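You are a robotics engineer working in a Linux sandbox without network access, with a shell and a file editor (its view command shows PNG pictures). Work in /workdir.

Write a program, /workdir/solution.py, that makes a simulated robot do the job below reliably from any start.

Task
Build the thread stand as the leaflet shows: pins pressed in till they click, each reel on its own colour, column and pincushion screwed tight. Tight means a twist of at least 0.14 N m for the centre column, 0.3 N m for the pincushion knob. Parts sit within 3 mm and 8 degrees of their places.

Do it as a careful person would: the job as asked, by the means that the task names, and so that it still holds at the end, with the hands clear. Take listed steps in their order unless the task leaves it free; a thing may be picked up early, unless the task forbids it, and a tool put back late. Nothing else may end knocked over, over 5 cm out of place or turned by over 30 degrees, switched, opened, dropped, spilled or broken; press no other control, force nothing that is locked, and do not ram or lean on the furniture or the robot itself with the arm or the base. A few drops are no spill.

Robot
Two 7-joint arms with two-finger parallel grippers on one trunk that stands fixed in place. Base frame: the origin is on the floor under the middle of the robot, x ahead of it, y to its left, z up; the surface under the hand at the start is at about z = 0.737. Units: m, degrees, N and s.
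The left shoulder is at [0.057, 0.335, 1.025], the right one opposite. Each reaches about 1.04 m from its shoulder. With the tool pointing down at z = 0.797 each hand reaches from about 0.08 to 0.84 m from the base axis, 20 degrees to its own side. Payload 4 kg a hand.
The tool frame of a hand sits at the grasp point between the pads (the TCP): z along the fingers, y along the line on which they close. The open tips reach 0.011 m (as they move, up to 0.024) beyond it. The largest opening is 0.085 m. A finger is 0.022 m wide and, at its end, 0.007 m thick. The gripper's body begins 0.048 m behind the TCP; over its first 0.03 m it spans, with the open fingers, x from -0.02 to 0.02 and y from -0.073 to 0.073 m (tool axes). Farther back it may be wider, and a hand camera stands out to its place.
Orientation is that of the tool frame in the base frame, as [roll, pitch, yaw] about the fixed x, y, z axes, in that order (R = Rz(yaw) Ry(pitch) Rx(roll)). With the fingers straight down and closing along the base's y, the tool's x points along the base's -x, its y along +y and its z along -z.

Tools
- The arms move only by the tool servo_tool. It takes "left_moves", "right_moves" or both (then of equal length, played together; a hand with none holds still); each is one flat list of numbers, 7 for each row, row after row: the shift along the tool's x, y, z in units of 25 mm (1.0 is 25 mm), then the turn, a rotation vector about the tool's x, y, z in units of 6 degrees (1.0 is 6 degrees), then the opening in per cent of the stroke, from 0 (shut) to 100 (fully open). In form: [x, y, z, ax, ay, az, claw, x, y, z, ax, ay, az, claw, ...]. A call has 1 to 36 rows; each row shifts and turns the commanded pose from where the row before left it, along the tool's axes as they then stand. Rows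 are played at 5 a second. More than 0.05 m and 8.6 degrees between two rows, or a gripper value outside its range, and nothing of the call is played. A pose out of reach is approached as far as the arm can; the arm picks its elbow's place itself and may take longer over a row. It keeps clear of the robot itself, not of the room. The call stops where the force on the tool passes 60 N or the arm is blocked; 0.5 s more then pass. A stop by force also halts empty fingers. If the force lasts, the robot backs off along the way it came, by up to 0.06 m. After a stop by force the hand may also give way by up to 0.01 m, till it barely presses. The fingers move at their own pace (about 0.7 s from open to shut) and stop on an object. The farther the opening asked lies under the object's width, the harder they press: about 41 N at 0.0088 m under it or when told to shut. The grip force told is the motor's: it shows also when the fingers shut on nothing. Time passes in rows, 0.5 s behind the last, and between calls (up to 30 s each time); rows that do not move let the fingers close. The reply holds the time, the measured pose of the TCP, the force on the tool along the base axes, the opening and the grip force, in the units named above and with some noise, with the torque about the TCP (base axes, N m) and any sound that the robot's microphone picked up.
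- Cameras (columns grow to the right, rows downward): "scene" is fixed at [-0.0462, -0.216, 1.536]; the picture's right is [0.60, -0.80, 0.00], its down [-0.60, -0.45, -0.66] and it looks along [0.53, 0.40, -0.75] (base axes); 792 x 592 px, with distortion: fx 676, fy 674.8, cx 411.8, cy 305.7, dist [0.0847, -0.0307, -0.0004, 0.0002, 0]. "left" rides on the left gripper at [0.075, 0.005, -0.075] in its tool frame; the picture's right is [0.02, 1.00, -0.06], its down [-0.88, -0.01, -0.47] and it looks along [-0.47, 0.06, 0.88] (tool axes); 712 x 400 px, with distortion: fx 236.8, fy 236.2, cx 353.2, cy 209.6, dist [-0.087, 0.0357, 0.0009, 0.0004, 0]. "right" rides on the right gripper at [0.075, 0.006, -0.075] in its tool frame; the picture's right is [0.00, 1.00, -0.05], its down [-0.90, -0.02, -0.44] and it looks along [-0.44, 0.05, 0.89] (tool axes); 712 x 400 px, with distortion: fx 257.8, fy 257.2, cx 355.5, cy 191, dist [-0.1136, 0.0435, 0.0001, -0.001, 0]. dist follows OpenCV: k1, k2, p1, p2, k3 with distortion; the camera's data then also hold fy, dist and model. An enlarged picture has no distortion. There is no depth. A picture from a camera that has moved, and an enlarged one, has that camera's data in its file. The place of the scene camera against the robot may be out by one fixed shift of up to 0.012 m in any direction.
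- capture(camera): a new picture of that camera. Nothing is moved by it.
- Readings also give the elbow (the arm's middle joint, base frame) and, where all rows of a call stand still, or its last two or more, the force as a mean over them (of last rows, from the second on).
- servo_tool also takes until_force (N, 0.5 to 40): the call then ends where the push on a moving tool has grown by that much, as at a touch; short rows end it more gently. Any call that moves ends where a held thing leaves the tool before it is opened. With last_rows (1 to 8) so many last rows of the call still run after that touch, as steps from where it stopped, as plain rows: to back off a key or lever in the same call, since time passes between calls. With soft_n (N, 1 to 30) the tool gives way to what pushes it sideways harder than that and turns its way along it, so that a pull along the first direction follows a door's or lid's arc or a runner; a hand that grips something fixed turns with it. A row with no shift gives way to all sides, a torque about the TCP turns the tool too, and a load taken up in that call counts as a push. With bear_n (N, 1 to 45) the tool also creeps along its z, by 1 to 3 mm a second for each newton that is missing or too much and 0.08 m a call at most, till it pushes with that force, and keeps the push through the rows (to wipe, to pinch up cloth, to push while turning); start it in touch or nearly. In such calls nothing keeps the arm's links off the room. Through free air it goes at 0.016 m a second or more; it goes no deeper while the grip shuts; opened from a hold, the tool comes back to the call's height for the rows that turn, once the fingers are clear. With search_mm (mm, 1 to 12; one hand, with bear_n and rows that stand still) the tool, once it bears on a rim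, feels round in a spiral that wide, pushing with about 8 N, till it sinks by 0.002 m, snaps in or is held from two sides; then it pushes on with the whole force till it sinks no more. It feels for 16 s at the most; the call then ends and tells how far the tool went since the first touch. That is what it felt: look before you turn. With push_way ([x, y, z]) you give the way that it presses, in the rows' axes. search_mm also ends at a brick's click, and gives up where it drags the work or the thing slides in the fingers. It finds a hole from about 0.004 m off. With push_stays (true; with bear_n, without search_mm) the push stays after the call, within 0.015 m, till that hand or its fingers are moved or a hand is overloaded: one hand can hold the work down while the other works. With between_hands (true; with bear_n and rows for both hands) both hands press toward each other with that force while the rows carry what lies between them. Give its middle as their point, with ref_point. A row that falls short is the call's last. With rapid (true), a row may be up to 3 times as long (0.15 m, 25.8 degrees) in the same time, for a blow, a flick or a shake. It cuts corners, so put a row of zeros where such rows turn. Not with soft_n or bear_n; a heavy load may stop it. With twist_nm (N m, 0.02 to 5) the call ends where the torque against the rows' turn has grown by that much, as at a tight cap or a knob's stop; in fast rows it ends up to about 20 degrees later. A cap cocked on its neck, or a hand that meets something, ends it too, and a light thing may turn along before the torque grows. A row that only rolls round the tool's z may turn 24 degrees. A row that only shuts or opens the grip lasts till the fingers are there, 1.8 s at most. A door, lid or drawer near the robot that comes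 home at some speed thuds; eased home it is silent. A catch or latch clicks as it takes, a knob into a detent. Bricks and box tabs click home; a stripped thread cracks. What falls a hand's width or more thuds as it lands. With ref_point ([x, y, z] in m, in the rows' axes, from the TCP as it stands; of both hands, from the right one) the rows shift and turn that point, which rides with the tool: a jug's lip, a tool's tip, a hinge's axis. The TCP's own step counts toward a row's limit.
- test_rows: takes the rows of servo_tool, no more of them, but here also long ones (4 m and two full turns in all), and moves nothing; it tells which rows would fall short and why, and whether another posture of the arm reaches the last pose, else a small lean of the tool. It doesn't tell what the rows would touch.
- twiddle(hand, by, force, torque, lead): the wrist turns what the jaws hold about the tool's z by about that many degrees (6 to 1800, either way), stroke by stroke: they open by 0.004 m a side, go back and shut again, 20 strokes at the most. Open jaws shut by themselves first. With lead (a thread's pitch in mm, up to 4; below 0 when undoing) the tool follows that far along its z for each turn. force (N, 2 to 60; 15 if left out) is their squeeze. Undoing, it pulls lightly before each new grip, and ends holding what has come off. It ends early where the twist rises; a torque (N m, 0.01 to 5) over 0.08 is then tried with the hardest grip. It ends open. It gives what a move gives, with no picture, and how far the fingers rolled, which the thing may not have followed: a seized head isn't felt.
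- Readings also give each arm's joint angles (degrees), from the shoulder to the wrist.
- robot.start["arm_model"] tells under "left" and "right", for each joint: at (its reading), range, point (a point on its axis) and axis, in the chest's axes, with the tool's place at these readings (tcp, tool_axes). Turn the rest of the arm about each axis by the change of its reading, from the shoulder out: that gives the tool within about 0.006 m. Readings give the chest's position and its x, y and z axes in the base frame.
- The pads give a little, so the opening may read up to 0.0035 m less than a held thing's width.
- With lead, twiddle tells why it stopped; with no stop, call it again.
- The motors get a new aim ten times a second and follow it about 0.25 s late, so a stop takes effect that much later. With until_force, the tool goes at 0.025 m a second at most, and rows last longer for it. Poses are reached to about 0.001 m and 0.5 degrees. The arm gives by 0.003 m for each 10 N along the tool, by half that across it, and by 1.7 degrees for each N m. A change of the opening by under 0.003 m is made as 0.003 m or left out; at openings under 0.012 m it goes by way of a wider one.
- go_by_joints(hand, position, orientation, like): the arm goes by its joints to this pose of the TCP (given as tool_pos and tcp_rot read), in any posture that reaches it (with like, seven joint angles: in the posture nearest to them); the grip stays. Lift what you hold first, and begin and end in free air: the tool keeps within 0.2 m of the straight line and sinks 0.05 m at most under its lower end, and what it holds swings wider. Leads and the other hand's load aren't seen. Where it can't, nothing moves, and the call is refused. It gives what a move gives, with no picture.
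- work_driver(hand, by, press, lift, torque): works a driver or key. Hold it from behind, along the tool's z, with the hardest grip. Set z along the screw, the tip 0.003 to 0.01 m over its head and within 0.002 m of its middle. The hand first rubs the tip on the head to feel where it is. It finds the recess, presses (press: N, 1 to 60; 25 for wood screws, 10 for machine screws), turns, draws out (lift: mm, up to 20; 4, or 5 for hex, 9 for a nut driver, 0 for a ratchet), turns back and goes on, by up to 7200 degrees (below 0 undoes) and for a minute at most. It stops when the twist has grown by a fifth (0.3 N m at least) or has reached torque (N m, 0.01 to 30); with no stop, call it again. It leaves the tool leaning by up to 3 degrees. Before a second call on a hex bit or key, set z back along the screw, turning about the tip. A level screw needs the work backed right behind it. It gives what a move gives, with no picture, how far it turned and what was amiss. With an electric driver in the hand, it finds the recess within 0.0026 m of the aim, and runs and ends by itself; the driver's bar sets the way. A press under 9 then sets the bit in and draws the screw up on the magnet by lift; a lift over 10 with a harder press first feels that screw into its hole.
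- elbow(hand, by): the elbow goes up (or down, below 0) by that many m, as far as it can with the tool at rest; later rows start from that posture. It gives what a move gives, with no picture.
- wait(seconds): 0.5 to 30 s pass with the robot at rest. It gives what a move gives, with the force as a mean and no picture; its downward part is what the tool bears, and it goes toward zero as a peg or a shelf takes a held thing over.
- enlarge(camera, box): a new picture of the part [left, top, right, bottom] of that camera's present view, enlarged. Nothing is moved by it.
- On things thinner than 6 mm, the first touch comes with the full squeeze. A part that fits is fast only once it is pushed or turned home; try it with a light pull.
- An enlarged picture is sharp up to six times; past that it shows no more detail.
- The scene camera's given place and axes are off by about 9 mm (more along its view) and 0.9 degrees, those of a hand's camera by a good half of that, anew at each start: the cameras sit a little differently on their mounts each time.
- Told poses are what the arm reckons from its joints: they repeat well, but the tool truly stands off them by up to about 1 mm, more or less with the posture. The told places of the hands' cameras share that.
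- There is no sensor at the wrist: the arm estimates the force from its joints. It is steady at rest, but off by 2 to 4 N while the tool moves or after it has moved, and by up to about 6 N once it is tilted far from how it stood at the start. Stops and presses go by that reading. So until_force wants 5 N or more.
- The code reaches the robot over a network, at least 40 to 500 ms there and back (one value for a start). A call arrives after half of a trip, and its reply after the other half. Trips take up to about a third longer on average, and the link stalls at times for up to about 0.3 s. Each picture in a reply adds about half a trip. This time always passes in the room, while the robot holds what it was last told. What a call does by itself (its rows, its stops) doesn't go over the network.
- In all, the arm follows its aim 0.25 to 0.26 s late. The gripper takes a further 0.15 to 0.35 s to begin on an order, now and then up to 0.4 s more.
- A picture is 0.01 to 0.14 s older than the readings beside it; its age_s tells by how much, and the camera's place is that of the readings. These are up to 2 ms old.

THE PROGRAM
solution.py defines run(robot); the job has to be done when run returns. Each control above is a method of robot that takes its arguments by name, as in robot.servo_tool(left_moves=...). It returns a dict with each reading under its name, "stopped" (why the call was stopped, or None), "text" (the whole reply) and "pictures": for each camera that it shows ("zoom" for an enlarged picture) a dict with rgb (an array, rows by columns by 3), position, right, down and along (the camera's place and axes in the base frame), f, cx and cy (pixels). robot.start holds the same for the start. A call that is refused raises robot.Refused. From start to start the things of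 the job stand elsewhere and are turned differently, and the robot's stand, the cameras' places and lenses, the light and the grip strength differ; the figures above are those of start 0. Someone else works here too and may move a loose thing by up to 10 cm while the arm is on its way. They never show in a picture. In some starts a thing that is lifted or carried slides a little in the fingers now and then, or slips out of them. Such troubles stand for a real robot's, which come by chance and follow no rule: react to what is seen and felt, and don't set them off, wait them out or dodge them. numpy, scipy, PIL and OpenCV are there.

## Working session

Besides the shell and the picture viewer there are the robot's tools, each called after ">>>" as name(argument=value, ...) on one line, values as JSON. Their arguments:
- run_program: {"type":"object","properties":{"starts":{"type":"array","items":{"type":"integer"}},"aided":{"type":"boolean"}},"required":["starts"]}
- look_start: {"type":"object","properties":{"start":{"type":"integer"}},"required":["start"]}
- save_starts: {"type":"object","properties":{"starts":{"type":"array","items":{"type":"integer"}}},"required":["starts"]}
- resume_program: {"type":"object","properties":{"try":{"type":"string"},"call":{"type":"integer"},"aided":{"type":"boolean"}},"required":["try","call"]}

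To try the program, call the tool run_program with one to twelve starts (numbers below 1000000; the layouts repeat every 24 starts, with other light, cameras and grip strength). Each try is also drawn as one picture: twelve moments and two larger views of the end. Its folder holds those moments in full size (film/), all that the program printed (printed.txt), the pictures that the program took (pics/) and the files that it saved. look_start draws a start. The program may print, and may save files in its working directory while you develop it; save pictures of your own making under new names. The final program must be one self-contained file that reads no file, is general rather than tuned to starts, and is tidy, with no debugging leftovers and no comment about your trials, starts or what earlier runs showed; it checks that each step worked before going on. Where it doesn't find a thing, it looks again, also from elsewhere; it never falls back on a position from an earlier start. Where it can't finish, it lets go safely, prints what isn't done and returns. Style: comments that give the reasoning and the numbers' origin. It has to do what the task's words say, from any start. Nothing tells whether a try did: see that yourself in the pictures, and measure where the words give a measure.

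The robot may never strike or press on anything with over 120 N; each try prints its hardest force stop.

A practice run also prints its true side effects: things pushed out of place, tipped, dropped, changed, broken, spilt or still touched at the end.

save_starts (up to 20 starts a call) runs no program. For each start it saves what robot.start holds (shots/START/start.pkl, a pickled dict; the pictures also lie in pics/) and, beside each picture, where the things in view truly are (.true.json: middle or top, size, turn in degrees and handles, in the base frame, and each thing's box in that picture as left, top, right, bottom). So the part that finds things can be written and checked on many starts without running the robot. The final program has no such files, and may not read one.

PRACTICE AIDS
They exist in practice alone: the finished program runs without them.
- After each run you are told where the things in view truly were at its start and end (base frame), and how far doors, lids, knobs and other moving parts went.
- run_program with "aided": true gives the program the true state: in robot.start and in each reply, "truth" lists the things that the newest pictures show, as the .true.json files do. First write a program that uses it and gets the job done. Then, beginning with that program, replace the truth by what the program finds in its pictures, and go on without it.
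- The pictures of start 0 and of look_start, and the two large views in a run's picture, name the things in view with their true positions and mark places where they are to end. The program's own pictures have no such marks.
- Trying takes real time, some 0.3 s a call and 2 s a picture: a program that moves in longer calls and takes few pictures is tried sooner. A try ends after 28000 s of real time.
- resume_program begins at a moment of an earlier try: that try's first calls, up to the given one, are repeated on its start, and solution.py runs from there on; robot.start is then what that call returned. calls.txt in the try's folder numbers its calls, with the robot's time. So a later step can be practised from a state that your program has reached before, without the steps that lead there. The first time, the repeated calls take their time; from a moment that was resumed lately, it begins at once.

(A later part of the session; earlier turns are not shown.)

```bash
cd /workdir && cat src/f_mat.py src/g_bench.py src/z_log.py
```

```text
# ---------------------------------------------------------------- the mat

def warmth(rgb):
    """Red over blue as a logarithm: near 0 on the grey mat, over 0.5 on wood, in light or shade."""
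    rgb = np.float32(rgb) + 4
    return np.log(rgb[..., 0] / rgb[..., 2])


class Mat:
    """The grey mat on its board: the frame of the work place, and what is fixed on it."""

    STEP = 0.003
    THICK = 0.009
    MARGIN = 0.010      # bare board round the grey

    def __init__(self, views, z):
        grid = table_grid(z, self.STEP)
        ahead = (abs(grid[..., 0] - 0.47) < 0.1) & (abs(grid[..., 1] - 0.08) < 0.3)
        greys, seen = 0, 0
        for arm in {view.arm for view in views}:    # each camera has its own colour cast
            plans = [view.plan(grid) for view in views if view.arm is arm]
            warm = np.array([cv2.blur(warmth(rgb), (3, 3)) for rgb, _ in plans])
            shown = np.array([mask > 0 for _, mask in plans])
            greys = greys + (shown & (warm < np.percentile(warm[shown & ahead], 20) + 0.27)).sum(0)
            seen = seen + shown.sum(0)
        # Opening cuts the bridges that grey parts on the edge make to the room's floor.
        wide = cv2.morphologyEx(np.uint8(greys > seen / 2), cv2.MORPH_OPEN, np.ones((11, 11), np.uint8))
        patches = cv2.connectedComponents(wide, connectivity=4)[1]
        sizes = np.bincount(patches[ahead & (wide > 0)], minlength=2)
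        if sizes.max() * self.STEP ** 2 < 0.015:
            raise Failure("the mat is not to be seen")
        contours = cv2.findContours(np.uint8(patches == sizes.argmax()), cv2.RETR_EXTERNAL, cv2.CHAIN_APPROX_NONE)[0]
        border = grid[contours[0][:, 0, 1], contours[0][:, 0, 0]]
        middle, size, turn = cv2.minAreaRect(np.float32(border[:, :2]))

        def misfit(rectangle):
            self.middle, self.half, self.turn = at_height(rectangle, z), rectangle[2:4], rectangle[4]
            self.axes = Rotation.from_euler("z", self.turn, degrees=True).as_matrix()
            return self.outside(border) + self.STEP / 2

        misfit(least_squares(misfit, [*middle, *np.sort(size) / 2, wrap(turn, 90)], loss="cauchy", f_scale=0.003).x)
        # What hides the mat from every side stands on it.
        self.covered = grid[(self.outside(grid) < -0.006) & (seen >= 2) & (greys == 0)]

    def point(self, back, left, up=0.0):
        return self.middle + np.stack(np.broadcast_arrays(back, left, up), -1) @ self.axes.T

    def outside(self, points):
        """How far the points lie outside the grey."""
        return (abs(((points - self.middle) @ self.axes)[..., :2]) - self.half).max(-1)

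    def ground(self, step):
        """A grid of points on the mat and on the table round it, short of the leaflet."""
        deep, long = self.half
        grid = self.point(np.arange(-deep - 0.06, deep + 0.03, step)[:, None], np.arange(-long - 0.17, long + 0.17, step))
        grid[self.outside(grid) > self.MARGIN + 0.003, 2] -= self.THICK
        return grid

    def surroundings(self):
        """Points to keep away from: the leaflet, which leans back behind the mat, and the wall on the left."""
        deep, long = self.half
        up = np.arange(0, 0.6, 0.025)[:, None]
        leaflet = self.point(deep + 0.03 + 0.35 * up[:13], np.arange(-0.38, 0.38, 0.025), up[:13])
        wall = self.point(np.arange(-0.4, 0.5, 0.025), long + 0.18, up)
        return np.vstack([leaflet.reshape(-1, 3), wall.reshape(-1, 3)])


# ---------------------------------------------------------------- the bench: what is where

RING_HUES = np.array([5, 25, 46, 120, 225, 276])
KIT = {TIER: 1, CUSHION: 1, COLUMN: 1, REEL: 6, BOBBIN: 5, PIN: 6}     # big ones first: they explain more edges


def hue(points, views, screens):
    """The hue of a surface, from those of its points that the views show."""
    seen = [np.zeros((1, 3))]
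    for view in views:
        free = view.shows(points) & ~np.any([part.hides(points, view.eye) for part in screens], axis=0)
        seen.append(sample(view.smooth, view.project(points)[None])[0][free])
    return float(cv2.cvtColor(np.float32([[np.median(np.vstack(seen), 0)]]), cv2.COLOR_RGB2HSV)[0, 0, 0])


def fallen_poses(shape, scale):
    """The part on its side in every direction, and leaning as a flat one does on the mat's edge."""
    leans = [(90, way) for way in np.arange(0, 180 if shape.reversible else 360, 8 if shape.height > 0.05 else 20)]
    if shape.height < 2 * shape.radius:
        leans += [(np.degrees(np.arcsin(Mat.THICK / 1.6 / shape.radius)), way) for way in range(0, 360, 45)]
    poses = [Part(shape, np.zeros(3), scale).moved(turn=heading(way + 90) * np.radians(tilt)) for tilt, way in leans]
    return [pose.moved(-at_height(pose.middle, pose.skin[:, 2].min())) for pose in poses]


class Bench:
    """Knows where everything stands, and moves the hands about without touching it."""

    def __init__(self, robot):
        self.arms = [Arm(robot, "left"), Arm(robot, "right")]
        self.mat = self.base = self.hues = None
        self.loose, self.built = [], []
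        self.fixtures = np.zeros((0, 3))

    def first_look(self):
        """Finds the mat from high up, calibrates the cameras over it and takes stock."""
        z, views = 0.747, []        # the told height of the table, and the mat on it
        for yaw, pitch in ((-155, 15), (-90, -15)):
            for arm in self.arms:
                arm.move(np.array([0.44, 0.31 * arm.outward, z + 0.31]), yaw * arm.outward, pitch)
            views += [arm.look(arm.position + 0.3 * arm.axes[:, 2], 0.3) for arm in self.arms]
        self.mat = Mat(views, z)
        views = self.survey()
        for arm in 2 * self.arms:   # more marks match the second time
            calibrate(arm, [view for view in views if view.arm is arm], z)
        self.find_base(views)
        self.mat = Mat(views, self.base.foot[2])
        self.find_loose(views)
        # What covers the mat and is no part is the pins' rack or the like, 18 mm high.
        covered = self.mat.covered
        for part in [self.base, *self.loose]:
            if part.shape is not PIN:
                covered = covered[np.linalg.norm((covered - part.middle)[:, :2], axis=1) > part.radius + 0.01]
        self.fixtures = np.vstack([covered + height * UP for height in (0.006, 0.018)])

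    def take_stock(self):
        views = self.survey()
        self.find_base(views)
        self.find_loose(views)
        return views

    def survey(self):
        """Each camera looks over its half of the mat from four sides, at various pitches."""
        views = []
        for arm in self.arms:
            self.make_way(arm)
            lefts = [0.40, 0.24, 0.08]
            for yaw, back, pitches in ((-180, -0.05, (10, 0, 15)), (-90, 0, (-10, 15, 0)),
                                       (0, 0.02, (0, 15, -5)), (90, 0, (15, 0, -10))):
                for left, pitch in zip(lefts, pitches):
                    position = self.mat.point(back, left * arm.outward, 0.215)
                    ahead = bearing(position - arm.shoulder)
                    turn = ahead + np.clip(self.mat.turn + yaw * arm.outward - ahead, -150, 150)
                    if arm.reaches(position, turn, pitch):
                        self.travel(arm, position, turn, pitch, None if arm.load else WIDEST)
                        views.append(arm.look(arm.position + arm.axes @ [0.03, 0, 0.21], 0.16))
                lefts.reverse()
        return views

    def look_round(self, arm):
        """Three views of the stand, from all round."""
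        views = []
        for yaw in bearing(self.base.foot - arm.shoulder) + np.array([-110, 0, 110]):
            position = self.base.foot + 0.02 * heading(yaw) + 0.25 * UP
            while not arm.reaches(position, yaw):
                position += 0.1 * (self.park_place(arm) - position)
            self.travel(arm, position, yaw, opening=WIDEST)
            views.append(arm.look(self.base.foot + 0.06 * UP, 0.1))
        return views

    def find_base(self, views):
        """Finds the big disc with six rings, and which ring is the red one."""
        sizes = [self.base.scale] if self.base else (0.94, 1.0)
        discs = [Part(DISC, [0, 0, z], size) for size in sizes for z in ([0] if self.base else (-0.007, 0.007))]
        free = (9, 9, 1, 0, 0, 3, 0) if self.base else (9, 9, 9, 0, 0, 3, 5)
        found = [settle(Part(BASE, disc.foot, disc.scale), nearest_views(views, disc.middle), 0.008, free)
                 for disc in scan(discs, views, self.mat.ground(0.006), 0.15)[:3]]
        base, score = max(found, key=lambda hit: hit[1], default=(None, 0))
        if score < 0.25:
            raise Failure("the base is not to be seen")
        standing = [part.moved(base.foot - self.base.foot) for part in self.built]
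        hues = [hue(base.place(([*hole, 24] + 18 * spokes(24)) * MM), views, [base, *standing]) for hole in HOLES]
        red = min(range(6), key=lambda k: abs(wrap(np.roll(hues, -k) - RING_HUES)).sum())
        if self.hues is None:
            self.hues = np.roll(hues, -red)
        self.shift_stand(base.moved(turn=UP * np.radians(60 * red)))

    def shift_stand(self, base):
        self.built = [part.carried(self.base.foot, self.base.axes, base.foot, base.axes) for part in self.built]
        self.base = base

    def find_loose(self, views):
        """Finds the parts that are still to go on: first upright ones, then fallen ones if any are missing."""
        self.loose = []
        for shape in KIT:
            self.collect([Part(shape, np.zeros(3), self.base.scale)], views)
        for shape in KIT:
            self.collect(fallen_poses(shape, self.base.scale), views)
        reels = [part for part in self.loose if part.shape is REEL]
        thread = np.vstack([14.5 * spokes(16) + z * UP for z in (14, 22, 30)]) * MM
        hues = np.array([hue(reel.place(thread), views, [self.base, *self.built, *self.loose]) for reel in reels])
        for k, colour in zip(*linear_sum_assignment(wrap(hues[:, None] - self.hues) ** 2)):
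            self.replace(reels[k], Part(REEL, reels[k].foot, reels[k].scale, reels[k].axes, COLOURS[colour]))

    def collect(self, poses, views):
        """Adds the likeliest parts in one of these poses to the stock, as many as are missing."""
        shape = poses[0].shape
        held = [arm.load for arm in self.arms if arm.load]
        missing = KIT[shape] - sum(part.shape is shape for part in self.built + self.loose + held)
        if not missing:
            return
        ground = self.mat.ground(np.clip(shape.radius / 6, 0.002, 0.005))
        on_base = np.linalg.norm((ground - self.base.foot)[..., :2], axis=-1) < self.base.radius
        ground[on_base, 2] = self.base.place(24 * MM * UP)[2]
        known = [self.base, *self.built, *self.loose]
        rings = self.base.place(np.c_[HOLES, np.zeros(6)] * MM)     # a ring looks much like a bobbin from above
        hits = [hit for hit in scan(poses, views, ground, 0.6 * shape.sure)
                if not any(part.overlaps(hit) for part in known) and min(apart(hit.middle, at) for at in rings) > 0.008]
        found = [settle(hit, nearest_views(views, hit.middle), 0.003, (3, 3, 3, 3, 3, 3, 0), self.near(hit))
                 for hit in hits[:missing + 12]]
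        for part, score in sorted(found, key=lambda hit: -hit[1]):
            log("collect", part, score)
            if missing and score > shape.sure and not any(other.overlaps(part) for other in self.loose):
                self.loose.append(part)
                missing -= 1

    def replace(self, old, new):
        self.loose = [part for part in self.loose if part is not old] + ([new] if new else [])

    def near(self, part, but=None):
        """The other parts that may hide this one or be in the hand's way."""
        return [other for other in [self.base, *self.built, *self.loose]
                if other not in (part, but) and apart(other.middle, part.middle) < 0.12 + other.radius]

    def obstacles(self, but=None):
        parts = [part for part in [self.base, *self.built, *self.loose] if part not in (None, but)]
        return np.vstack([self.fixtures, *(part.skin for part in parts)])

    def travel(self, arm, position, yaw, pitch=0.0, opening=None):
        """Goes up, across and down to the pose, no higher than is needed to clear everything."""
        if not arm.load:
            arm.untangle()
        before, after = arm.attitude()[:2], np.array([arm.unwound(yaw, position), pitch])
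        boxes = [*finger_boxes(arm.gap), *finger_boxes(opening or arm.gap), *BODY_BOXES]
        if arm.load:
            boxes.append([arm.load.skin.min(0), arm.load.skin.max(0)])
        obstacles, z = self.obstacles(), max(arm.aim[2], position[2])
        # A loose part may have been moved into the way, so longer moves pass over the tallest.
        tallest = max([0.01, *(part.height for part in self.loose if apart(arm.aim, position) > 0.01)])
        for t in np.linspace(0, 1, 3 + int(apart(arm.aim, position) / 0.02 + abs(after - before).max() / 12)):
            axes, at = tool_axes(*(before + t * (after - before))), arm.aim + t * (position - arm.aim)
            z = max(z, self.mat.middle[2] + tallest + 0.01 - (corners(np.array(boxes)) @ axes[2]).min())
            close = obstacles[np.linalg.norm((obstacles - at)[:, :2], axis=1) < 0.15 + 0.3 * apart(axes[:, 2], UP)]
            while box_distance((close - at_height(at, z)) @ axes, boxes) < 0.015:
                z += 0.01
        if z > arm.aim[2] + MM:
            arm.move(at_height(arm.aim, z), stride=0.025)
        arm.opening = opening or arm.opening
        arm.move(at_height(position, z), yaw, pitch)
        if z > position[2] + MM:
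            arm.move(position, stride=0.025)

    def park_place(self, arm):
        return np.array([0.44, arm.outward * max(0.335, 0.36 + arm.outward * self.mat.middle[1]),
                         self.mat.middle[2] + 0.28])

    def park(self, arm):
        if np.linalg.norm(arm.aim - self.park_place(arm)) > 0.02:
            self.travel(arm, self.park_place(arm), 0.0)

    def make_way(self, arm):
        self.park(self.other(arm))

    def other(self, arm):
        return self.arms[arm is self.arms[0]]

    def can_go(self, arm, position, yaw, pitch):
        """Whether the arm can work at that pose, and over it, while the other one is parked."""
        wrist = position - arm.hand * tool_axes(yaw, pitch)[:, 2]
        return (min(apart(at, self.park_place(self.other(arm))) for at in (position, wrist)) > 0.26
                and all(arm.reaches(position + lift * UP, yaw, pitch) for lift in (0, 0.12)))




_LOG = {}


def log(*items):
    def show(x):
        if isinstance(x, Part):
            return f"{x.name} {show(x.foot)} s{x.scale:.3f} tilt{x.tilt:.1f}"
        if isinstance(x, np.ndarray) and x.shape == (3,) and abs(x).max() < 1.5:
            return "(" + " ".join(f"{v * 1e3:.1f}" for v in x) + ")"
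            return "[" + " ".join(show(v) for v in x) + "]"
        return f"{x:.3g}" if isinstance(x, (float, np.floating)) else str(x)
    line = " ".join(show(x) for x in items)
    if "robot" in _LOG:
        line = f"{_LOG['robot'].n} " + line
    print(line, file=_LOG.get("file"), flush=True)
```

```bash
cd /workdir && sed -n 1,250p src/h_job.py
```

```text
# ---------------------------------------------------------------- the assembly

# `upright` is the hand's pitch at which the part, so gripped, stands upright.
Grip = namedtuple("Grip", "cost part arm position yaw pitch upright")
PLAY = 0.005        # between the open pads and the part, each side
LEAD = 0.00125      # both studs have an M8 thread
TIGHT = {COLUMN: 0.14, CUSHION: 0.3}    # N m, as the task asks

# The leaflet's order: each step is a shape and the number of its seat.
STEPS = [(COLUMN, 0), *[(PIN, k) for k in range(6)], *[(REEL, k) for k in range(6)],
         (TIER, 0), *[(BOBBIN, k) for k in range(5)], (CUSHION, 0)]


def room(obstacles, position, yaw, pitch, gap):
    """How far the hand stays from the obstacles at that pose."""
    close = obstacles[np.linalg.norm(obstacles - position, axis=1) < (0.4 if pitch else 0.2)]
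    return box_distance((close - position) @ tool_axes(yaw, pitch), [*finger_boxes(gap), *BODY_BOXES])


def slanted_position(part, yaw, pitch, lowest):
    """The TCP for slanted pads that bear on the part's waist, their low corner at height `lowest`."""
    waist = part.place(part.shape.waist * UP)
    rise, slant, side = waist[2] - lowest, np.radians(abs(pitch)), -np.sign(pitch)
    # The level line through the waist crosses the 22 mm wide pad between these two marks.
    ends = rise * np.tan(slant), max(-rise / np.tan(slant), rise * np.tan(slant) - 0.022 / np.cos(slant))
    corner = at_height(waist - side * heading(yaw) * np.mean(ends), lowest)
    return corner - tool_axes(yaw, pitch) @ [side * 0.011, 0, tip_reach(part.width)]


def ways_to_grip(part):
    """Yields (part, position, yaw, pitch, upright pitch) for each way of taking the part."""
    along = part.place(part.shape.tips * UP) + tip_reach(part.width) * part.axis
    if part.tilt < 10:
        for yaw in range(0, 360, 10):
            yield part, along, yaw, 0, 0
            for pitch in (-15, 15):     # for places too near the shoulder or too far from it
                yield part, slanted_position(part, yaw, pitch, part.place(part.shape.tips * UP)[2]), yaw, pitch, pitch
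    elif part.tilt < 50:
        yield part, along, bearing(part.axis), -part.tilt, 0
        yield part, along, bearing(-part.axis), part.tilt, 0
    else:
        lowest = part.skin[:, 2].min() + min(1.5 * MM, part.radius / 6)
        for end in [part, part.reversed()][:1 + part.shape.reversible]:
            for pitch in (-35, -25, 50, 60):
                yaw = bearing(end.axis * -np.sign(pitch))
                yield end, slanted_position(end, yaw, pitch, lowest), yaw, pitch, pitch - np.sign(pitch) * end.tilt


def is_on(part, seat):
    """Whether the part is in the seat's hole or on its pin, if only part way."""
    return apart(part.foot, seat.foot) < 0.005 and part.foot[2] < seat.foot[2] + seat.shape.mouth + MM


class Job(Bench):
    """The leaflet's steps."""

    # ---- taking a part

    def best_grip(self, part, seat, keep=None):
        """The roomiest way to take the part; rather one that serves for fitting it, and rather `keep`."""
        obstacles = [self.obstacles(but=part), self.mat.surroundings()]
        if part.skin[:, 2].min() < self.mat.middle[2] - 0.004 and not 10 <= part.tilt < 50:
            ground = self.mat.ground(0.004).reshape(-1, 3)
            obstacles.append(ground[abs(self.mat.outside(ground)) < Mat.MARGIN] - MM * UP)
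        obstacles = np.vstack(obstacles)
        fitters, grips = self.fitters(seat), []
        for end, position, yaw, pitch, upright in ways_to_grip(part):
            arms = [arm for arm in self.arms if self.can_go(arm, position, yaw, pitch)]
            free = room(obstacles, position, yaw, pitch, part.width + 2 * PLAY) if arms else 0
            for arm in arms if free > -MM else []:
                swing = abs(arm.unwound(yaw, position) - arm.unwound(seat_bearing(seat, self.base, arm), seat.foot))
                cost = (-min(free, 0.012) / MM + 7 * (upright != 0 or arm not in fitters) + swing / 200
                        + abs(pitch) / 20 + 6 * (upright < -20) + 2 * apart(position, arm.shoulder))
                if keep and arm is keep.arm and abs(wrap(yaw - keep.yaw)) < 8:
                    cost -= 2
                grips.append(Grip(cost, end, arm, position, yaw, pitch, upright))
        return min(grips, key=lambda grip: grip.cost, default=None)

    def fitters(self, seat):
        """The arms that reach the seat with ease; else the nearer one."""
        place = at_height(seat.foot, self.base.foot[2] + 0.09)
        return ([arm for arm in self.arms if self.can_go(arm, place, bearing(place - arm.shoulder), 0)]
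                or [min(self.arms, key=lambda arm: apart(arm.shoulder, place))])

    def inspect(self, part, grip):
        """Measures the part from three places over it. It may have been moved since it was last seen."""
        arm, axes, views = grip.arm, tool_axes(grip.yaw), []
        self.make_way(arm)
        obstacles = self.obstacles()
        for back, aside, up in ((0.06, 0.03, 0.06), (0.03, -0.04, 0.05), (0, 0, 0.03)):
            position = grip.position + axes @ [-back, aside, -up]
            while room(obstacles, position, grip.yaw, grip.pitch, 0.06) < 0.017:
                position += 0.005 * UP
            self.travel(arm, position, grip.yaw, grip.pitch, 0.06)
            views.append(arm.look(part.middle, 0.018 + max(part.radius, 0.3 * part.height)))
        others = self.near(part)
        found, score = settle(nudge(part, views, square(0.012), others), views, 0.0025, (3, 3, 3, 5, 5, 5, 0.3), others)
        if np.radians(found.tilt) * max(found.height, 2 * found.radius) < 1.3 * MM:     # no more than the fit's error
            found = fit(found.moved(turn=np.cross(found.axis, UP)), views, MM, (1, 1, 1, 0, 0, 1, 0), others)
        log("inspect", found, score, found.foot - part.foot, [support(found, [v], blur=0.5 * MM, others=others)[0] for v in views])
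        if min(score, 1.4 * support(found, views[-1:], others=others)[0]) < part.shape.sure:
            raise Failure(f"the {part.name} is not where it was")
        self.replace(part, found)
        return found

    def take(self, seat):
        """Picks up a part for the seat, so that it can be fitted. Returns the arm that has it."""
        for _ in range(6):
            parts = [part for part in self.loose if part.shape is seat.shape and part.colour == seat.colour]
            parts = [part for part in parts if is_on(part, seat)] or parts
            if not parts:
                raise Failure(f"no {seat.name} is to be seen")
            choices = [(part, grip) for part in parts if (grip := self.best_grip(part, seat))]
            if choices:
                part, grip = min(choices, key=lambda choice: choice[1].cost)
                part = self.inspect(part, grip)
            if not choices or not (grip := self.best_grip(part, seat, keep=grip)):
                raise Failure(f"no hand can get at the {seat.name}")
            arm = grip.arm
            self.grasp(part, grip)
            if is_on(part, seat):       # it may be fast already, and would lift the whole stand
                return arm
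            arm.move(arm.aim + 0.03 * UP, stride=0.008)
            if self.measure_load(arm) and part.shape is not PIN:    # a pin would hardly stay standing
                arm.go(arm.aim + (part.skin[:, 2].min() - arm.held.skin[:, 2].min()) * UP, stride=0.002, until_force=6)
                self.loose.append(part)
                self.let_go(arm)
            elif grip.upright == 0 and arm in self.fitters(seat):
                return arm
            else:
                self.set_aside(arm, seat)
        raise Failure(f"the {seat.name} could not be gripped well")

    def grasp(self, part, grip):
        arm = grip.arm
        log("pick", arm.side, grip.cost, grip.yaw, grip.pitch)
        self.make_way(arm)
        over = at_height(grip.position, part.skin[:, 2].max() + 0.045)
        self.travel(arm, over, grip.yaw, grip.pitch, part.width + 2 * PLAY)
        arm.open_to(part.width + 2 * PLAY)
        if not arm.go(grip.position + 0.004 * UP, stride=0.005, until_force=8):
            raise Failure(f"the fingers met something on their way to the {part.name}")
        arm.go(grip.position, stride=0.002, until_force=7)
        arm.open_to(0)
        log("  gap", arm.gap - part.width, (arm.position - grip.position), arm.stopped)
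        if not -3.5 * MM < arm.gap - part.width < 2 * MM:
            arm.open_to(max(arm.gap, part.width) + 2 * PLAY)
            raise Failure(f"the fingers did not get the {part.name}")
        # The pads centre the part between them and turn it parallel to themselves.
        arm.hold(grip.part)
        waist = arm.load.place(part.shape.waist * UP)
        squared = Rotation.align_vectors([arm.load.axis * [1, 0, 1]], [arm.load.axis])[0].as_matrix()
        arm.gripped = arm.load = arm.load.carried(waist, np.eye(3), waist * [1, 0, 1], squared)
        self.replace(part, None)

    def measure_load(self, arm):
        """Measures how the part sits in the fingers. True if it has slid or swung between the pads."""
        held = arm.gripped.carried(0, np.eye(3), arm.position, arm.axes)
        views = [arm.look(held.middle - 0.005 * UP, 0.018 + max(held.radius, 0.3 * held.height))]
        kept = fit(held, views, 0.0015, (1, 1, 0, 0.1, 0.1, 2, 0), frame=arm.axes)
        # It may slide down till the pads hold only its top. Of poses that look alike, that is the likeliest.
        aside, down = np.mgrid[-4:5, -2:int(min(held.height, 0.035) / MM)].reshape(2, -1, 1) * MM
        shifts = aside * np.cross(arm.axes[:, 1], UP) - down * UP
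        waist, angles = held.place(held.shape.waist * UP), np.radians(np.arange(-20, 21, 4))
        swung = [held.carried(waist, np.eye(3), waist, Rotation.from_rotvec(angle * arm.axes[:, 1]).as_matrix())
                 for angle in angles]
        merits = np.array([support(part, views, shifts) for part in swung])
        merits -= 12 * abs(aside.T) + 2 * abs(down.T) + 0.5 * abs(angles[:, None])
        i, j = np.unravel_index(merits.argmax(), merits.shape)
        slid = fit(swung[i].moved(shifts[j]), views, 0.0015, (0.1, 1, 2, 0.1, 0.3, 2, 0), frame=arm.axes)
        # One picture tells depth and tilt poorly, so they stay as gripped unless the part has clearly moved.
        scores = [support(part, views, blur=0.5 * MM)[0] for part in (kept, slid)]
        moved = scores[0] < scores[1] - 0.13 or abs((kept.foot - held.foot) @ arm.axes[:, 0]) > 1.3 * MM
        log("  load" + " SLID" * int(moved), (kept.foot - held.foot) @ arm.axes, scores, (slid.foot - held.foot) @ arm.axes, np.degrees(np.cross(held.axis, slid.axis) @ arm.axes[:, 1]))
        if max(scores) < 0.2 and held.shape is not PIN:     # a brass pin hardly shows against its rack
            raise Failure(f"the {held.name} sits askew in the fingers")
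        arm.hold(slid if moved else kept)
        return moved

    def carry_pose(self, arm, foot, yaw):
        """The TCP and the pitch at which the held part stands upright with its foot there."""
        pitch = np.degrees(np.arctan2(arm.load.axis[0], -arm.load.axis[2]))
        return foot - tool_axes(yaw, pitch) @ arm.load.foot, yaw, pitch

    def standing_pose(self, arm, spot, yaw):
        """The same for the mat. A slanted finger may reach below a short part, which then has a few mm to fall."""
        position, yaw, pitch = self.carry_pose(arm, spot + 0.3 * MM * UP, yaw)
        bulk = corners(np.array([*finger_boxes(arm.gap), *BODY_BOXES])) @ tool_axes(yaw, pitch)[2]
        return at_height(position, max(position[2], spot[2] + 1.5 * MM - bulk.min())), yaw, pitch

    def set_aside(self, arm, seat):
        """Stands the held part upright on a free spot of the mat, for a better grip or for the other hand."""
        part = arm.held
        obstacles = np.vstack([self.obstacles(), self.mat.surroundings()])
        spots = self.mat.ground(0.03).reshape(-1, 3)
        takers, choices = self.fitters(seat), []
        for spot in spots[self.mat.outside(spots) < -0.025 - part.radius]:
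            clear = np.linalg.norm((obstacles - spot)[:, :2], axis=1).min() - part.radius
            if clear > 0.015 and any(self.can_go(other, spot + 0.02 * UP, 0, 0) for other in takers):
                for yaw in range(0, 360, 30):
                    swing = abs(arm.unwound(yaw, spot) - arm.attitude()[0])
                    choices.append((apart(spot, part.foot) - 6 * min(clear, 0.05) + swing / 2000, spot, yaw))
        for _, spot, yaw in sorted(choices, key=lambda choice: choice[0]):
            pose = position, yaw, pitch = self.standing_pose(arm, spot, yaw)
            if self.can_go(arm, *pose) and room(obstacles, *pose, part.width + 0.02) > 0.012:
                log("aside", position, yaw, pitch)
                self.travel(arm, position + 0.03 * UP, yaw, pitch)
                with suppress(Failure):
                    self.measure_load(arm)
                position, yaw, pitch = self.standing_pose(arm, spot, yaw)
                arm.move(position + 0.015 * UP, yaw, pitch)
                arm.go(position, stride=0.002, until_force=6)
                self.loose.append(arm.held.moved((self.mat.middle[2] - arm.held.foot[2]) * UP))
                return self.let_go(arm)
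        raise Failure(f"there is no room to stand the {part.name}")

    def let_go(self, arm):
        """Opens a little, as there may be little room, and rises clear of the part."""
        part, arm.load = arm.held, None
        arm.open_to(max(part.width + 0.007, arm.gap, 0.014))     # below 12 mm the jaws go by way of a wider opening
        arm.move(at_height(arm.aim, part.skin[:, 2].max() + 0.05), stride=0.015)

    # ---- fitting it

    def seat(self, shape, k):
        """The k-th part of that shape as it is to sit in the finished stand."""
        if shape is BOBBIN:
            tier = self.fitted(TIER)
            return Part(shape, tier.place(np.r_[PEGS[k], 8] * MM), self.base.scale)
        height = {COLUMN: 24, PIN: 24 - 12, REEL: 24, TIER: 24 + 85, CUSHION: 24 + 85 + 28}[shape]
        foot = self.base.place(np.r_[HOLES[k] if shape in (PIN, REEL) else (0, 0), height] * MM)
        return Part(shape, foot, self.base.scale, self.base.axes, COLOURS[k] if shape is REEL else None)

    def fitted(self, shape):
        return next(part for part in self.built if part.shape is shape)

    def sight_stand(self, arm, shape, newcomer):
        """Measures, from where the hand is now, the base or the tier that bears the seats of that shape."""
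        bearer = self.fitted(TIER) if shape in (BOBBIN, CUSHION) else self.base
        views, others = [arm.look(bearer.middle, bearer.radius)], [*self.near(bearer), newcomer]
        found = fit(nudge(bearer, views, square(0.015), others), views, 0.002, (3, 3, 0, 0, 0, 3, 0), others)
        score = support(found, views, blur=0.5 * MM, others=others)[0]
        log("  sight", found.foot - bearer.foot, wrap(found.turn - self.base.turn), score)
        if score < bearer.shape.sure:
            raise Failure(f"the {bearer.name} is not where it was")
        if bearer is self.base:
            self.shift_stand(found)
        else:
            self.shift_tier(found)
        return views
```

```bash
cd /workdir && sed -n 250,480p src/h_job.py
```

```text
        return views

    def shift_tier(self, found):
        tier = self.fitted(TIER)
        self.built = [part.carried(tier.foot, tier.axes, found.foot, found.axes) if part.shape in (TIER, BOBBIN)
                      else part for part in self.built]

    def seat_yaw(self, arm, seat):
        """The yaw with the most room at the seat. The tier must also have a peg in line with the red ring."""
        now, period = arm.attitude()[0], seat.shape.period
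        yaws = now + seat.turn - arm.held.turn + np.arange(0, 360, period) if period else np.arange(0, 360, 5)
        obstacles = np.vstack([self.obstacles(), self.mat.surroundings()])
        obstacles = obstacles[(obstacles[:, 2] > seat.foot[2] + 0.003)
                              & (np.linalg.norm((obstacles - seat.foot)[:, :2], axis=1) > 0.006)]

        def cost(yaw):
            pose = self.carry_pose(arm, seat.foot, yaw)
            return (100 * (not self.can_go(arm, *pose)) - min(room(obstacles, *pose, seat.width + 0.008), 0.01) / MM
                    + abs(wrap(yaw - seat_bearing(seat, self.base, arm))) / 30)

        return min(yaws, key=cost)

    def offer(self, arm, shape, k):
        """Brings the held part close over its seat. Returns the seat as measured."""
        seat, arm.heard = self.seat(shape, k), ""
        yaw, mouth = self.seat_yaw(arm, seat), shape.mouth * seat.scale * UP
        # From a little behind and above, the camera sees the seat past the held part.
        self.travel(arm, *self.carry_pose(arm, seat.foot + mouth + 0.03 * UP - 0.8 * seat.radius * heading(yaw), yaw))
        self.measure_load(arm)
        views = self.sight_stand(arm, shape, arm.held)
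        seat = self.seat(shape, k)
        if shape is TIER:
            yaw += wrap(seat.turn - arm.held.turn, TIER.period)
        if shape in (TIER, CUSHION):    # the stud's top is far over the base, so it is measured itself
            column = self.fitted(COLUMN)
            guess = column.moved(at_height(self.fitted(TIER).foot - column.foot, 0)) if shape is CUSHION else column
            found = fit(guess, views, 0.0015, (1, 1, 0, 0, 0, 0, 0), [*self.near(column), arm.held])
            log("  stud", found.foot - guess.foot)
            seat = seat.moved(at_height(found.foot - seat.foot, 0))
        # The arm ignores steps under 1 mm, so its landing error is worked off on the way down.
        for over in (0.014, 0.008, 0.004):
            if not arm.go(*self.carry_pose(arm, seat.foot + mouth + over * UP, yaw), stride=0.005, until_force=9):
                raise Failure(f"the {seat.name} met something over its seat")
        return seat

    def put_on(self, arm, shape, k):
        """Lowers the held part into its hole or over its pin, as far as it goes freely. Returns the seat."""
        for _ in range(3):
            seat = self.seat(shape, k)
            if is_on(arm.held, seat):
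                seat = seat.moved(at_height(arm.held.foot - seat.foot, 0))
            else:
                seat = self.offer(arm, shape, k)
            yaw = arm.attitude()[0] + (wrap(seat.turn - arm.held.turn, shape.period) if shape.period else 0)
            arm.go(*self.carry_pose(arm, seat.foot + 0.5 * MM * UP, yaw), stride=0.002, until_force=6)
            log("  down", arm.held.foot - seat.foot, arm.stopped[:20], arm.heard)
            if arm.held.foot[2] - seat.foot[2] > shape.rest:
                # It bears on the rim, where a pin catches even if it is only 0.3 mm off.
                arm.play([(arm.aim, arm.aim_axes)] * 3, bear_n=20 if shape is PIN else 8, search_mm=3)
                arm.follow(1.0)
                log("  feel", arm.held.foot - seat.foot, arm.stopped[29:80], arm.heard)
            if arm.held.foot[2] - seat.foot[2] <= shape.rest or "snap" in arm.heard:
                return seat
            arm.move(arm.aim + (seat.foot[2] + shape.mouth + 0.015 - arm.held.foot[2]) * UP, stride=0.008)
        raise Failure(f"the {seat.name} does not go on")

    def press_in(self, arm, seat):
        """Presses a pin down till it clicks: in the grip, and if it slides there, with the shut finger tips."""
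        def press(depth, force):
            arm.go(arm.aim - (depth + 1.3 * force * Arm.GIVE) * UP, stride=0.0015, until_force=force)
            log("  press", arm.position - seat.foot, list(arm.force), arm.stopped[:40], arm.heard)
            arm.move(arm.aim + abs(arm.force[2]) * Arm.GIVE * UP)

        if "snap" not in arm.heard:
            press(arm.held.foot[2] - seat.foot[2], 28)
        self.let_go(arm)
        if "snap" not in arm.heard:
            home = seat.foot + (seat.height + tip_reach(0)) * UP
            arm.open_to(0)
            arm.move(home + PIN.mouth * UP, pitch=0)
            press(PIN.mouth, 40)
            if "snap" not in arm.heard and abs(arm.position[2] - home[2]) > 1.5 * MM:   # the click is 3.5 mm long
                raise Failure("a pin did not click")
            arm.move(arm.aim + 0.03 * UP)

    def screw_on(self, arm, seat):
        """Runs the part down its thread and tightens it."""
        held, arm.load = arm.held, None
        start = held.foot + (held.shape.tips * held.scale + tip_reach(held.width)) * UP
        if np.linalg.norm(start - arm.position) > 0.003 or abs(arm.attitude()[1]) > 2:      # it has slid: grip anew
            arm.open_to(held.width + 4 * PLAY)
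            arm.move(start, pitch=0, stride=0.005)
        depth, turns = held.foot[2] - seat.foot[2], 0.0
        for _ in range(5 + int(depth / LEAD / 2)):
            reply = arm.call("twiddle", hand=arm.side, by=720, force=20, torque=0.3, lead=LEAD / MM)
            arm.follow(1.0)
            arm.opening = held.width + 2 * PLAY
            turns += abs(reply.get("fingers rolled", 720)) / 360
            log("  twiddle", arm.position - start, turns, reply["time"], arm.stopped, arm.heard)
            if arm.stopped and "twist" not in arm.stopped:
                break
            # If the twist has not risen long after it should have, the base may be turning along.
            if (arm.stopped or turns > depth / LEAD + 2) and self.tighten(arm, TIGHT[seat.shape]):
                return arm.move(at_height(arm.aim, held.skin[:, 2].max() + 0.05), stride=0.015)
            arm.move(start - min(turns * LEAD, depth) * UP)     # the hand lags behind the lead
        raise Failure(f"the {seat.name} did not come tight")

    def tighten(self, arm, twist):
        """Turns on in small steps, bearing down so that the base stays put. True if that twist was passed."""
        opening = arm.opening
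        arm.move(arm.aim, bearing(arm.aim - arm.shoulder))
        arm.open_to(0)
        slack, step = arm.torque[2], Rotation.from_euler("z", 1.5, degrees=True).as_matrix()
        seen = []
        for _ in range(14):     # the stop is stiff: a step adds up to 0.4 N m
            arm.play([(arm.aim, arm.aim_axes @ step)] * 3, bear_n=12, push_stays=True)
            seen.append(arm.torque[2] - slack)
            if arm.torque[2] - slack > twist + 0.25:
                break
        # The reading drifts by 0.15 N m as the arm moves; what lets off as the fingers open is good to 0.06.
        loaded = arm.torque[2]
        z = arm.position
        arm.open_to(opening)
        arm.follow(1.0)
        log("  tighten", seen, loaded - arm.torque[2], arm.position - z, arm.heard)
        return loaded - arm.torque[2] > twist + 0.06

    def find_on_seat(self, seat, views):
        """The part as the views show it on its seat, home or part way; None if it is not there."""
        views, others = nearest_views(views, seat.middle), self.near(seat)
        rough = nudge(seat, views, np.outer(np.arange(0, seat.shape.mouth, MM), UP), others) if views else seat
        found, score = settle(rough, views, 0.002, (0.3, 0.3, 2, 0, 0, 3, 0), others)
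        log("  seated", found.foot - seat.foot, round(wrap(found.turn - seat.turn), 1), score)
        return found if score > max(seat.shape.sure, 0.4) else None

    def attempt(self, shape, k):
        """Fetches a part, fits it and looks whether it sits in its place."""
        arm = self.take(self.seat(shape, k))
        seat = self.put_on(arm, shape, k)
        if shape in TIGHT:
            self.screw_on(arm, seat)
            views = self.look_round(arm)
            self.find_base(views)       # it turns along on the mat as the thread comes home
        else:
            if shape is PIN:
                self.press_in(arm, seat)
            else:
                self.let_go(arm)
            views = self.sight_stand(arm, shape, seat)
        seat = self.seat(shape, k)
        found = self.find_on_seat(seat, views)
        # A pin is seen almost end on, which tells little of its height; its click vouches for that.
        if not found or (shape is not PIN and found.foot[2] - seat.foot[2] > 0.003):
            raise Failure(f"the {seat.name} is not in its place")
        if shape.period and abs(wrap(found.turn - seat.turn, shape.period)) > 4:
            raise Failure(f"the {seat.name} is not turned as the leaflet shows")
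        self.built.append(seat)

    def recover(self, shape, k):
        """After a mishap: gets the hands clear, sees where everything is now and puts down what is held."""
        for arm in self.arms:
            self.get_clear(arm, self.seat(shape, k))
        views = self.take_stock()
        if begun := self.find_on_seat(self.seat(shape, k), views):
            self.loose = [part for part in self.loose if not part.overlaps(begun)] + [begun]
        for arm in self.arms:
            if arm.load:
                self.make_way(arm)
                self.set_aside(arm, self.seat(shape, k))

    def get_clear(self, arm, seat):
        """Rises from wherever the hand was stopped. What is on its seat stays there."""
        if arm.load and is_on(arm.held, seat):
            arm.load = None
        if not arm.load:
            arm.open_to(max(arm.gap + 0.007, 0.014))
        arm.go(arm.aim + 0.04 * UP, stride=0.01)

    def fit_part(self, shape, k):
        trouble = None
        for _ in range(6):
            try:
                if trouble:
                    self.recover(shape, k)
                log("STEP", shape.name, k)
                return self.attempt(shape, k)
            except Failure as failure:
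                log("TROUBLE", failure)
                trouble = failure
        raise trouble

    def finish(self):
        for step in STEPS[len(self.built):]:
            self.fit_part(*step)

    def withdraw(self):
        """Puts down whatever is still held, and takes the hands clear."""
        for arm in self.arms if self.base else []:
            with suppress(Failure):
                if arm.load:
                    self.get_clear(arm, self.seat(*STEPS[len(self.built)]))
                if arm.load:
                    self.set_aside(arm, self.base)
            with suppress(Failure):
                self.park(arm)


def seat_bearing(seat, base, arm):
    """Where the camera side should point at a seat: away from the column, else along the arm."""
    return bearing(seat.foot - (base.foot if apart(seat.foot, base.foot) > 0.01 else arm.shoulder))


def run(robot):
    job = Job(robot)
    try:
        job.first_look()
        job.finish()
    except Failure as failure:
        left = Counter(shape.name for shape, _ in STEPS[len(job.built):])
        print(f"Not finished: {failure}. Still to be fitted:", ", ".join(f"{n} x {name}" for name, n in left.items()))
    job.withdraw()
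```

```bash
cd /workdir && cat lg.py harvest.py resume.py dev_tail.py dv.py ed.py | head -330
```

```text
"""python3 lg.py RUN [start]: short digest of the logs"""
import sys,glob,re,numpy as np
from replay import records
for d in sorted(glob.glob(f'runs/{int(sys.argv[1]):03d}_start{sys.argv[2] if len(sys.argv)>2 else "*"}')):
    L=[l.rstrip() for l in open(d+'/log.txt') if 'collect' not in l]; print('==',d); step=''; feels=[]; sc={}
    for l in L:
        w=l.split()
        if w[1]=='STEP': step=w[2]+w[3]; kind=w[2]
        elif w[1] in('TROUBLE','tighten','NOTE') or 'SLID' in l: print(' ',step,l[:190])
        elif w[1] in('feel','aside'): feels.append(w[1][0]+':'+step)
        try:
            if w[1]=='inspect': sc.setdefault(kind,{}).setdefault('i',[]).append(float(re.search(r'tilt\S+ (\S+)',l)[1]))
            if w[1] in('seated','sight'): sc.setdefault(kind,{}).setdefault(w[1][:2],[]).append(float(w[-1]))
            if w[1]=='load': sc.setdefault(kind,{}).setdefault('l',[]).append(float(re.search(r'\[(\S+)',l)[1]))
        except Exception: pass
    print('  last',step,' '.join(feels)); print('  min:','; '.join(k+' '+' '.join(f'{a}{min(b):.2f}' for a,b in v.items()) for k,v in sc.items()))
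"""harvest(run,start): for each enlarge call: caller, job's parts at that time (plain data)"""
import sys,gc,io,os,pickle,types,numpy as np
from replay import *
def harvest(run,start):
    d=folder(run,start); f=d+'/harvest.pkl'
    if not os.path.exists(f):
        m=types.ModuleType('old'); exec(compile(open(d+'/solution.py').read(),'old','exec'),m.__dict__)
        R=Replay(d); m._LOG['file']=io.StringIO(); out={}; look=m.Arm.look
        names={v:k for k,v in m.__dict__.items() if type(v) is m.Shape}
        P=lambda p: p and (names[p.shape],p.foot,p.scale,p.axes,p.colour)
        def spy(arm,*a):
            fr=sys._getframe(1); chain=[]; job=None
            while fr:
                chain.append(fr.f_code.co_name)
                job=job or next((o for o in fr.f_locals.values() if type(o) is m.Job),None)
                fr=fr.f_back
            v=look(arm,*a)
            out[R.n]=dict(chain=chain[:3],held=P(arm.held) if arm.load else None,base=P(job.base),built=[P(p) for p in job.built],loose=[P(p) for p in job.loose],err=arm.mount_error)
            return v
        m.Arm.look=spy
        try: m._run(R)
        except (Diverged,Exception) as e: print('ended',repr(e))
        pickle.dump(out,open(f,'wb'))
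    return pickle.load(open(f,'rb'))
def cases(lib,run,start,lo=0,hi=10**9):
    H=harvest(run,start); arms,V=Replay(folder(run,start)).views(lib,lo,hi)
    P=lambda t: t and lib.Part(getattr(lib,t[0]),*t[1:])
    for v in V:
        if v.n not in H: continue
        h=H[v.n]; v.arm.mount_error=h['err']; v.correct(); v.chain=h['chain']; v.held=P(h['held']); v.base=P(h['base']); v.built=list(map(P,h['built'])); v.loose=list(map(P,h['loose']))
    return [v for v in V if v.n in H]
if __name__=='__main__':
    for s in sys.argv[2:]: harvest(sys.argv[1],s)
"""python3 resume.py RUN START CALL [exp.py]: solution.py = src + job state at that call + go(job)"""
import sys,gc,io,os,pickle,base64,zlib,types,subprocess,numpy as np
from replay import *
def state(run,start,n):
    d=folder(run,start); f=f'{d}/state{n}.bin'
    if not os.path.exists(f):
        m=types.ModuleType('old'); exec(compile(open(d+'/solution.py').read(),'old','exec'),m.__dict__)
        R=Replay(d); R.R=R.R[:n+1]; m._LOG['file']=io.StringIO()
        try: m._run(R)
        except (Diverged,Exception) as e:
            print('replay ended:',repr(e)); job=[o for o in gc.get_objects() if type(o) is m.Job][0]
        class P(pickle.Pickler):
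            def persistent_id(s,o):
                if o is R: return 'robot'
                if type(o) is m.Shape: return [k for k,v in m.__dict__.items() if v is o][0]
                if isinstance(o,type) and o.__module__=='old': return o.__name__
        for a in job.arms: a.lens=dict(a.lens,rgb=a.lens['rgb']*0)
        b=io.BytesIO(); P(b,4).dump(job); open(f,'wb').write(zlib.compress(b.getvalue()))
    return open(f,'rb').read()
def load(lib,robot,blob):
    class U(pickle.Unpickler):
        def persistent_load(s,k): return robot if k=='robot' else getattr(lib,k)
    return U(io.BytesIO(zlib.decompress(blob))).load()
if __name__=='__main__':
    blob=state(*map(int,sys.argv[1:4]))
    src=open(sys.argv[4]).read() if len(sys.argv)>4 else 'def go(job):\n    job.finish()\n'
    src+=f'''

def run(robot):
    import pickle,io,zlib,base64
    class U(pickle.Unpickler):
        def persistent_load(s,k): return robot if k=='robot' else globals()[k]
    job=U(io.BytesIO(zlib.decompress(base64.b64decode({base64.b64encode(blob)!r})))).load()
    r=robot.wait(seconds=0.5)
    for a in job.arms: a.read(r); a.follow(1.0)
    go(job)
'''
    open('/tmp/exp.py','w').write(src); subprocess.run(['python3','build.py','/tmp/exp.py'])


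# ======== development only ========
import pickle as _pk, time as _time, traceback as _tb


class _Rec:
    def __init__(s, robot):
        s._r = robot; s.start = robot.start; s.Refused = robot.Refused; s.n = 0
        s._f = open('rec.pkl', 'wb'); _pk.dump(('start', {}, robot.start), s._f)

    def __getattr__(s, name):
        def call(**k):
            try:
                r = getattr(s._r, name)(**k)
            except s.Refused as e:
                _pk.dump((name, k, str(e)), s._f); s._f.flush(); raise
            s.n += 1
            c = dict(r); c['pictures'] = {n: {a: b for a, b in p.items() if a != 'rgb'} for n, p in (r.get('pictures') or {}).items()}
            _pk.dump((name, k, c), s._f); s._f.flush()
            return r
        return call


_run = run


def run(robot):
    t = _time.time(); c = _time.process_time()
    try:
        _LOG.update(robot=_Rec(robot), file=open('log.txt', 'w'))
        _run(_LOG['robot'])
    except Exception:
        print(_tb.format_exc()[-900:])
    print('real %.0f cpu %.0f' % (_time.time() - t, _time.process_time() - c))
import lib,numpy as np,cv2,pickle,time,types
from lib import *
from replay import *
from mont import mont
def draw(v,parts,others=(),crop=None,size=400,col=(0,255,255)):
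    if not isinstance(parts,(list,tuple)): parts=[parts]
    im=v.rgb.copy(); im[v.free==0]=im[v.free==0]*0.8+np.array([30,0,0]); k=1; o=np.zeros(2)
    if crop:
        c=v.project(parts[0].middle); h=crop/v.pixel_size(parts[0].middle); k=size/2/h; o=c-h
        im=cv2.warpAffine(im,np.array([[k,0,-o[0]*k],[0,k,-o[1]*k]]),(size,size),flags=cv2.INTER_CUBIC)
    for p in parts:
        for u in (v.project(p.outline(v.eye,others)[0])-o)*k:
            if abs(u).max()<5000: cv2.circle(im,tuple(np.round(u*16).astype(int)),14,col,-1,cv2.LINE_AA,4)
    return im
def label(im,t): cv2.putText(im,str(t),(4,18),0,0.6,(255,255,0),2); return im
def oldviews(path):
    X=pickle.load(open('/workdir/cal0.pkl','rb')); out=[]
    for p in pickle.load(open(path,'rb')):
        if p['hand']=='scene': continue
        a=types.SimpleNamespace(position=p['pose'][0],axes=p['pose'][1],gap=0.085,mount_error=X[p['hand']][:6])
        v=View(a,p); v.tag=p['tag']; out.append(v)
    return out
def desc(p): return f'{p.shape.name} {np.round(p.foot*1e3,1)} s{p.scale:.3f} tilt {p.tilt:.1f} turn {p.turn:.0f}'
import os
if os.path.exists('/workdir/v/m.png'): os.remove('/workdir/v/m.png')
def sub(p,*pairs):
    p='/workdir/src/'+p; s=open(p).read()
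    for a,b in pairs:
        assert s.count(a)==1,(p,a,s.count(a))
        s=s.replace(a,b)
    open(p,'w').write(s)
def between(p,a,b,new):
    """replace from the start of a up to (not including) b; b=None: to the end"""
    p='/workdir/src/'+p; s=open(p).read(); assert s.count(a)==1,(a,s.count(a))
    i=s.index(a); j=s.index(b,i+len(a)) if b else len(s)
    open(p,'w').write(s[:i]+new+s[j:])
```

```bash
cd /workdir && python3 lg.py 19 8 | cut -c1-220 | tail -60
```

```text
== runs/019_start8
  column0 96   tighten [0.21 0.43] 0.37 (-0.1 0.2 -7.3)
  pin5 305   load SLID (-0.3 -0.3 0.0) [0.298 0.503] (4.8 0.6 3.5) 7.65
  pincushion0 734   tighten [0.25 0.32 0.36 0.34 0.29 0.32 0.35 0.54 0.66] 0.74 (-1.0 -0.9 -9.4)
  pincushion0 742 TROUBLE the base is not to be seen
  pincushion0 800 TROUBLE the base is not to be seen
  pincushion0 858 TROUBLE the base is not to be seen
  pincushion0 916 TROUBLE the base is not to be seen
  pincushion0 974 TROUBLE the base is not to be seen
  pincushion0 1032 TROUBLE the base is not to be seen
  last pincushion0 a:pin4 f:pin4 a:pin5 f:pin5
  min: column i0.62 l0.54 si0.88 se0.50; pin i0.40 l0.30 si0.82 se0.64; reel i0.80 l0.63 si0.72 se0.84; tier i0.69 l0.42 si0.78 se0.59; bobbin i0.64 l0.40 si0.50 se0.67; pincushion i0.72 l0.69 si0.63
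```

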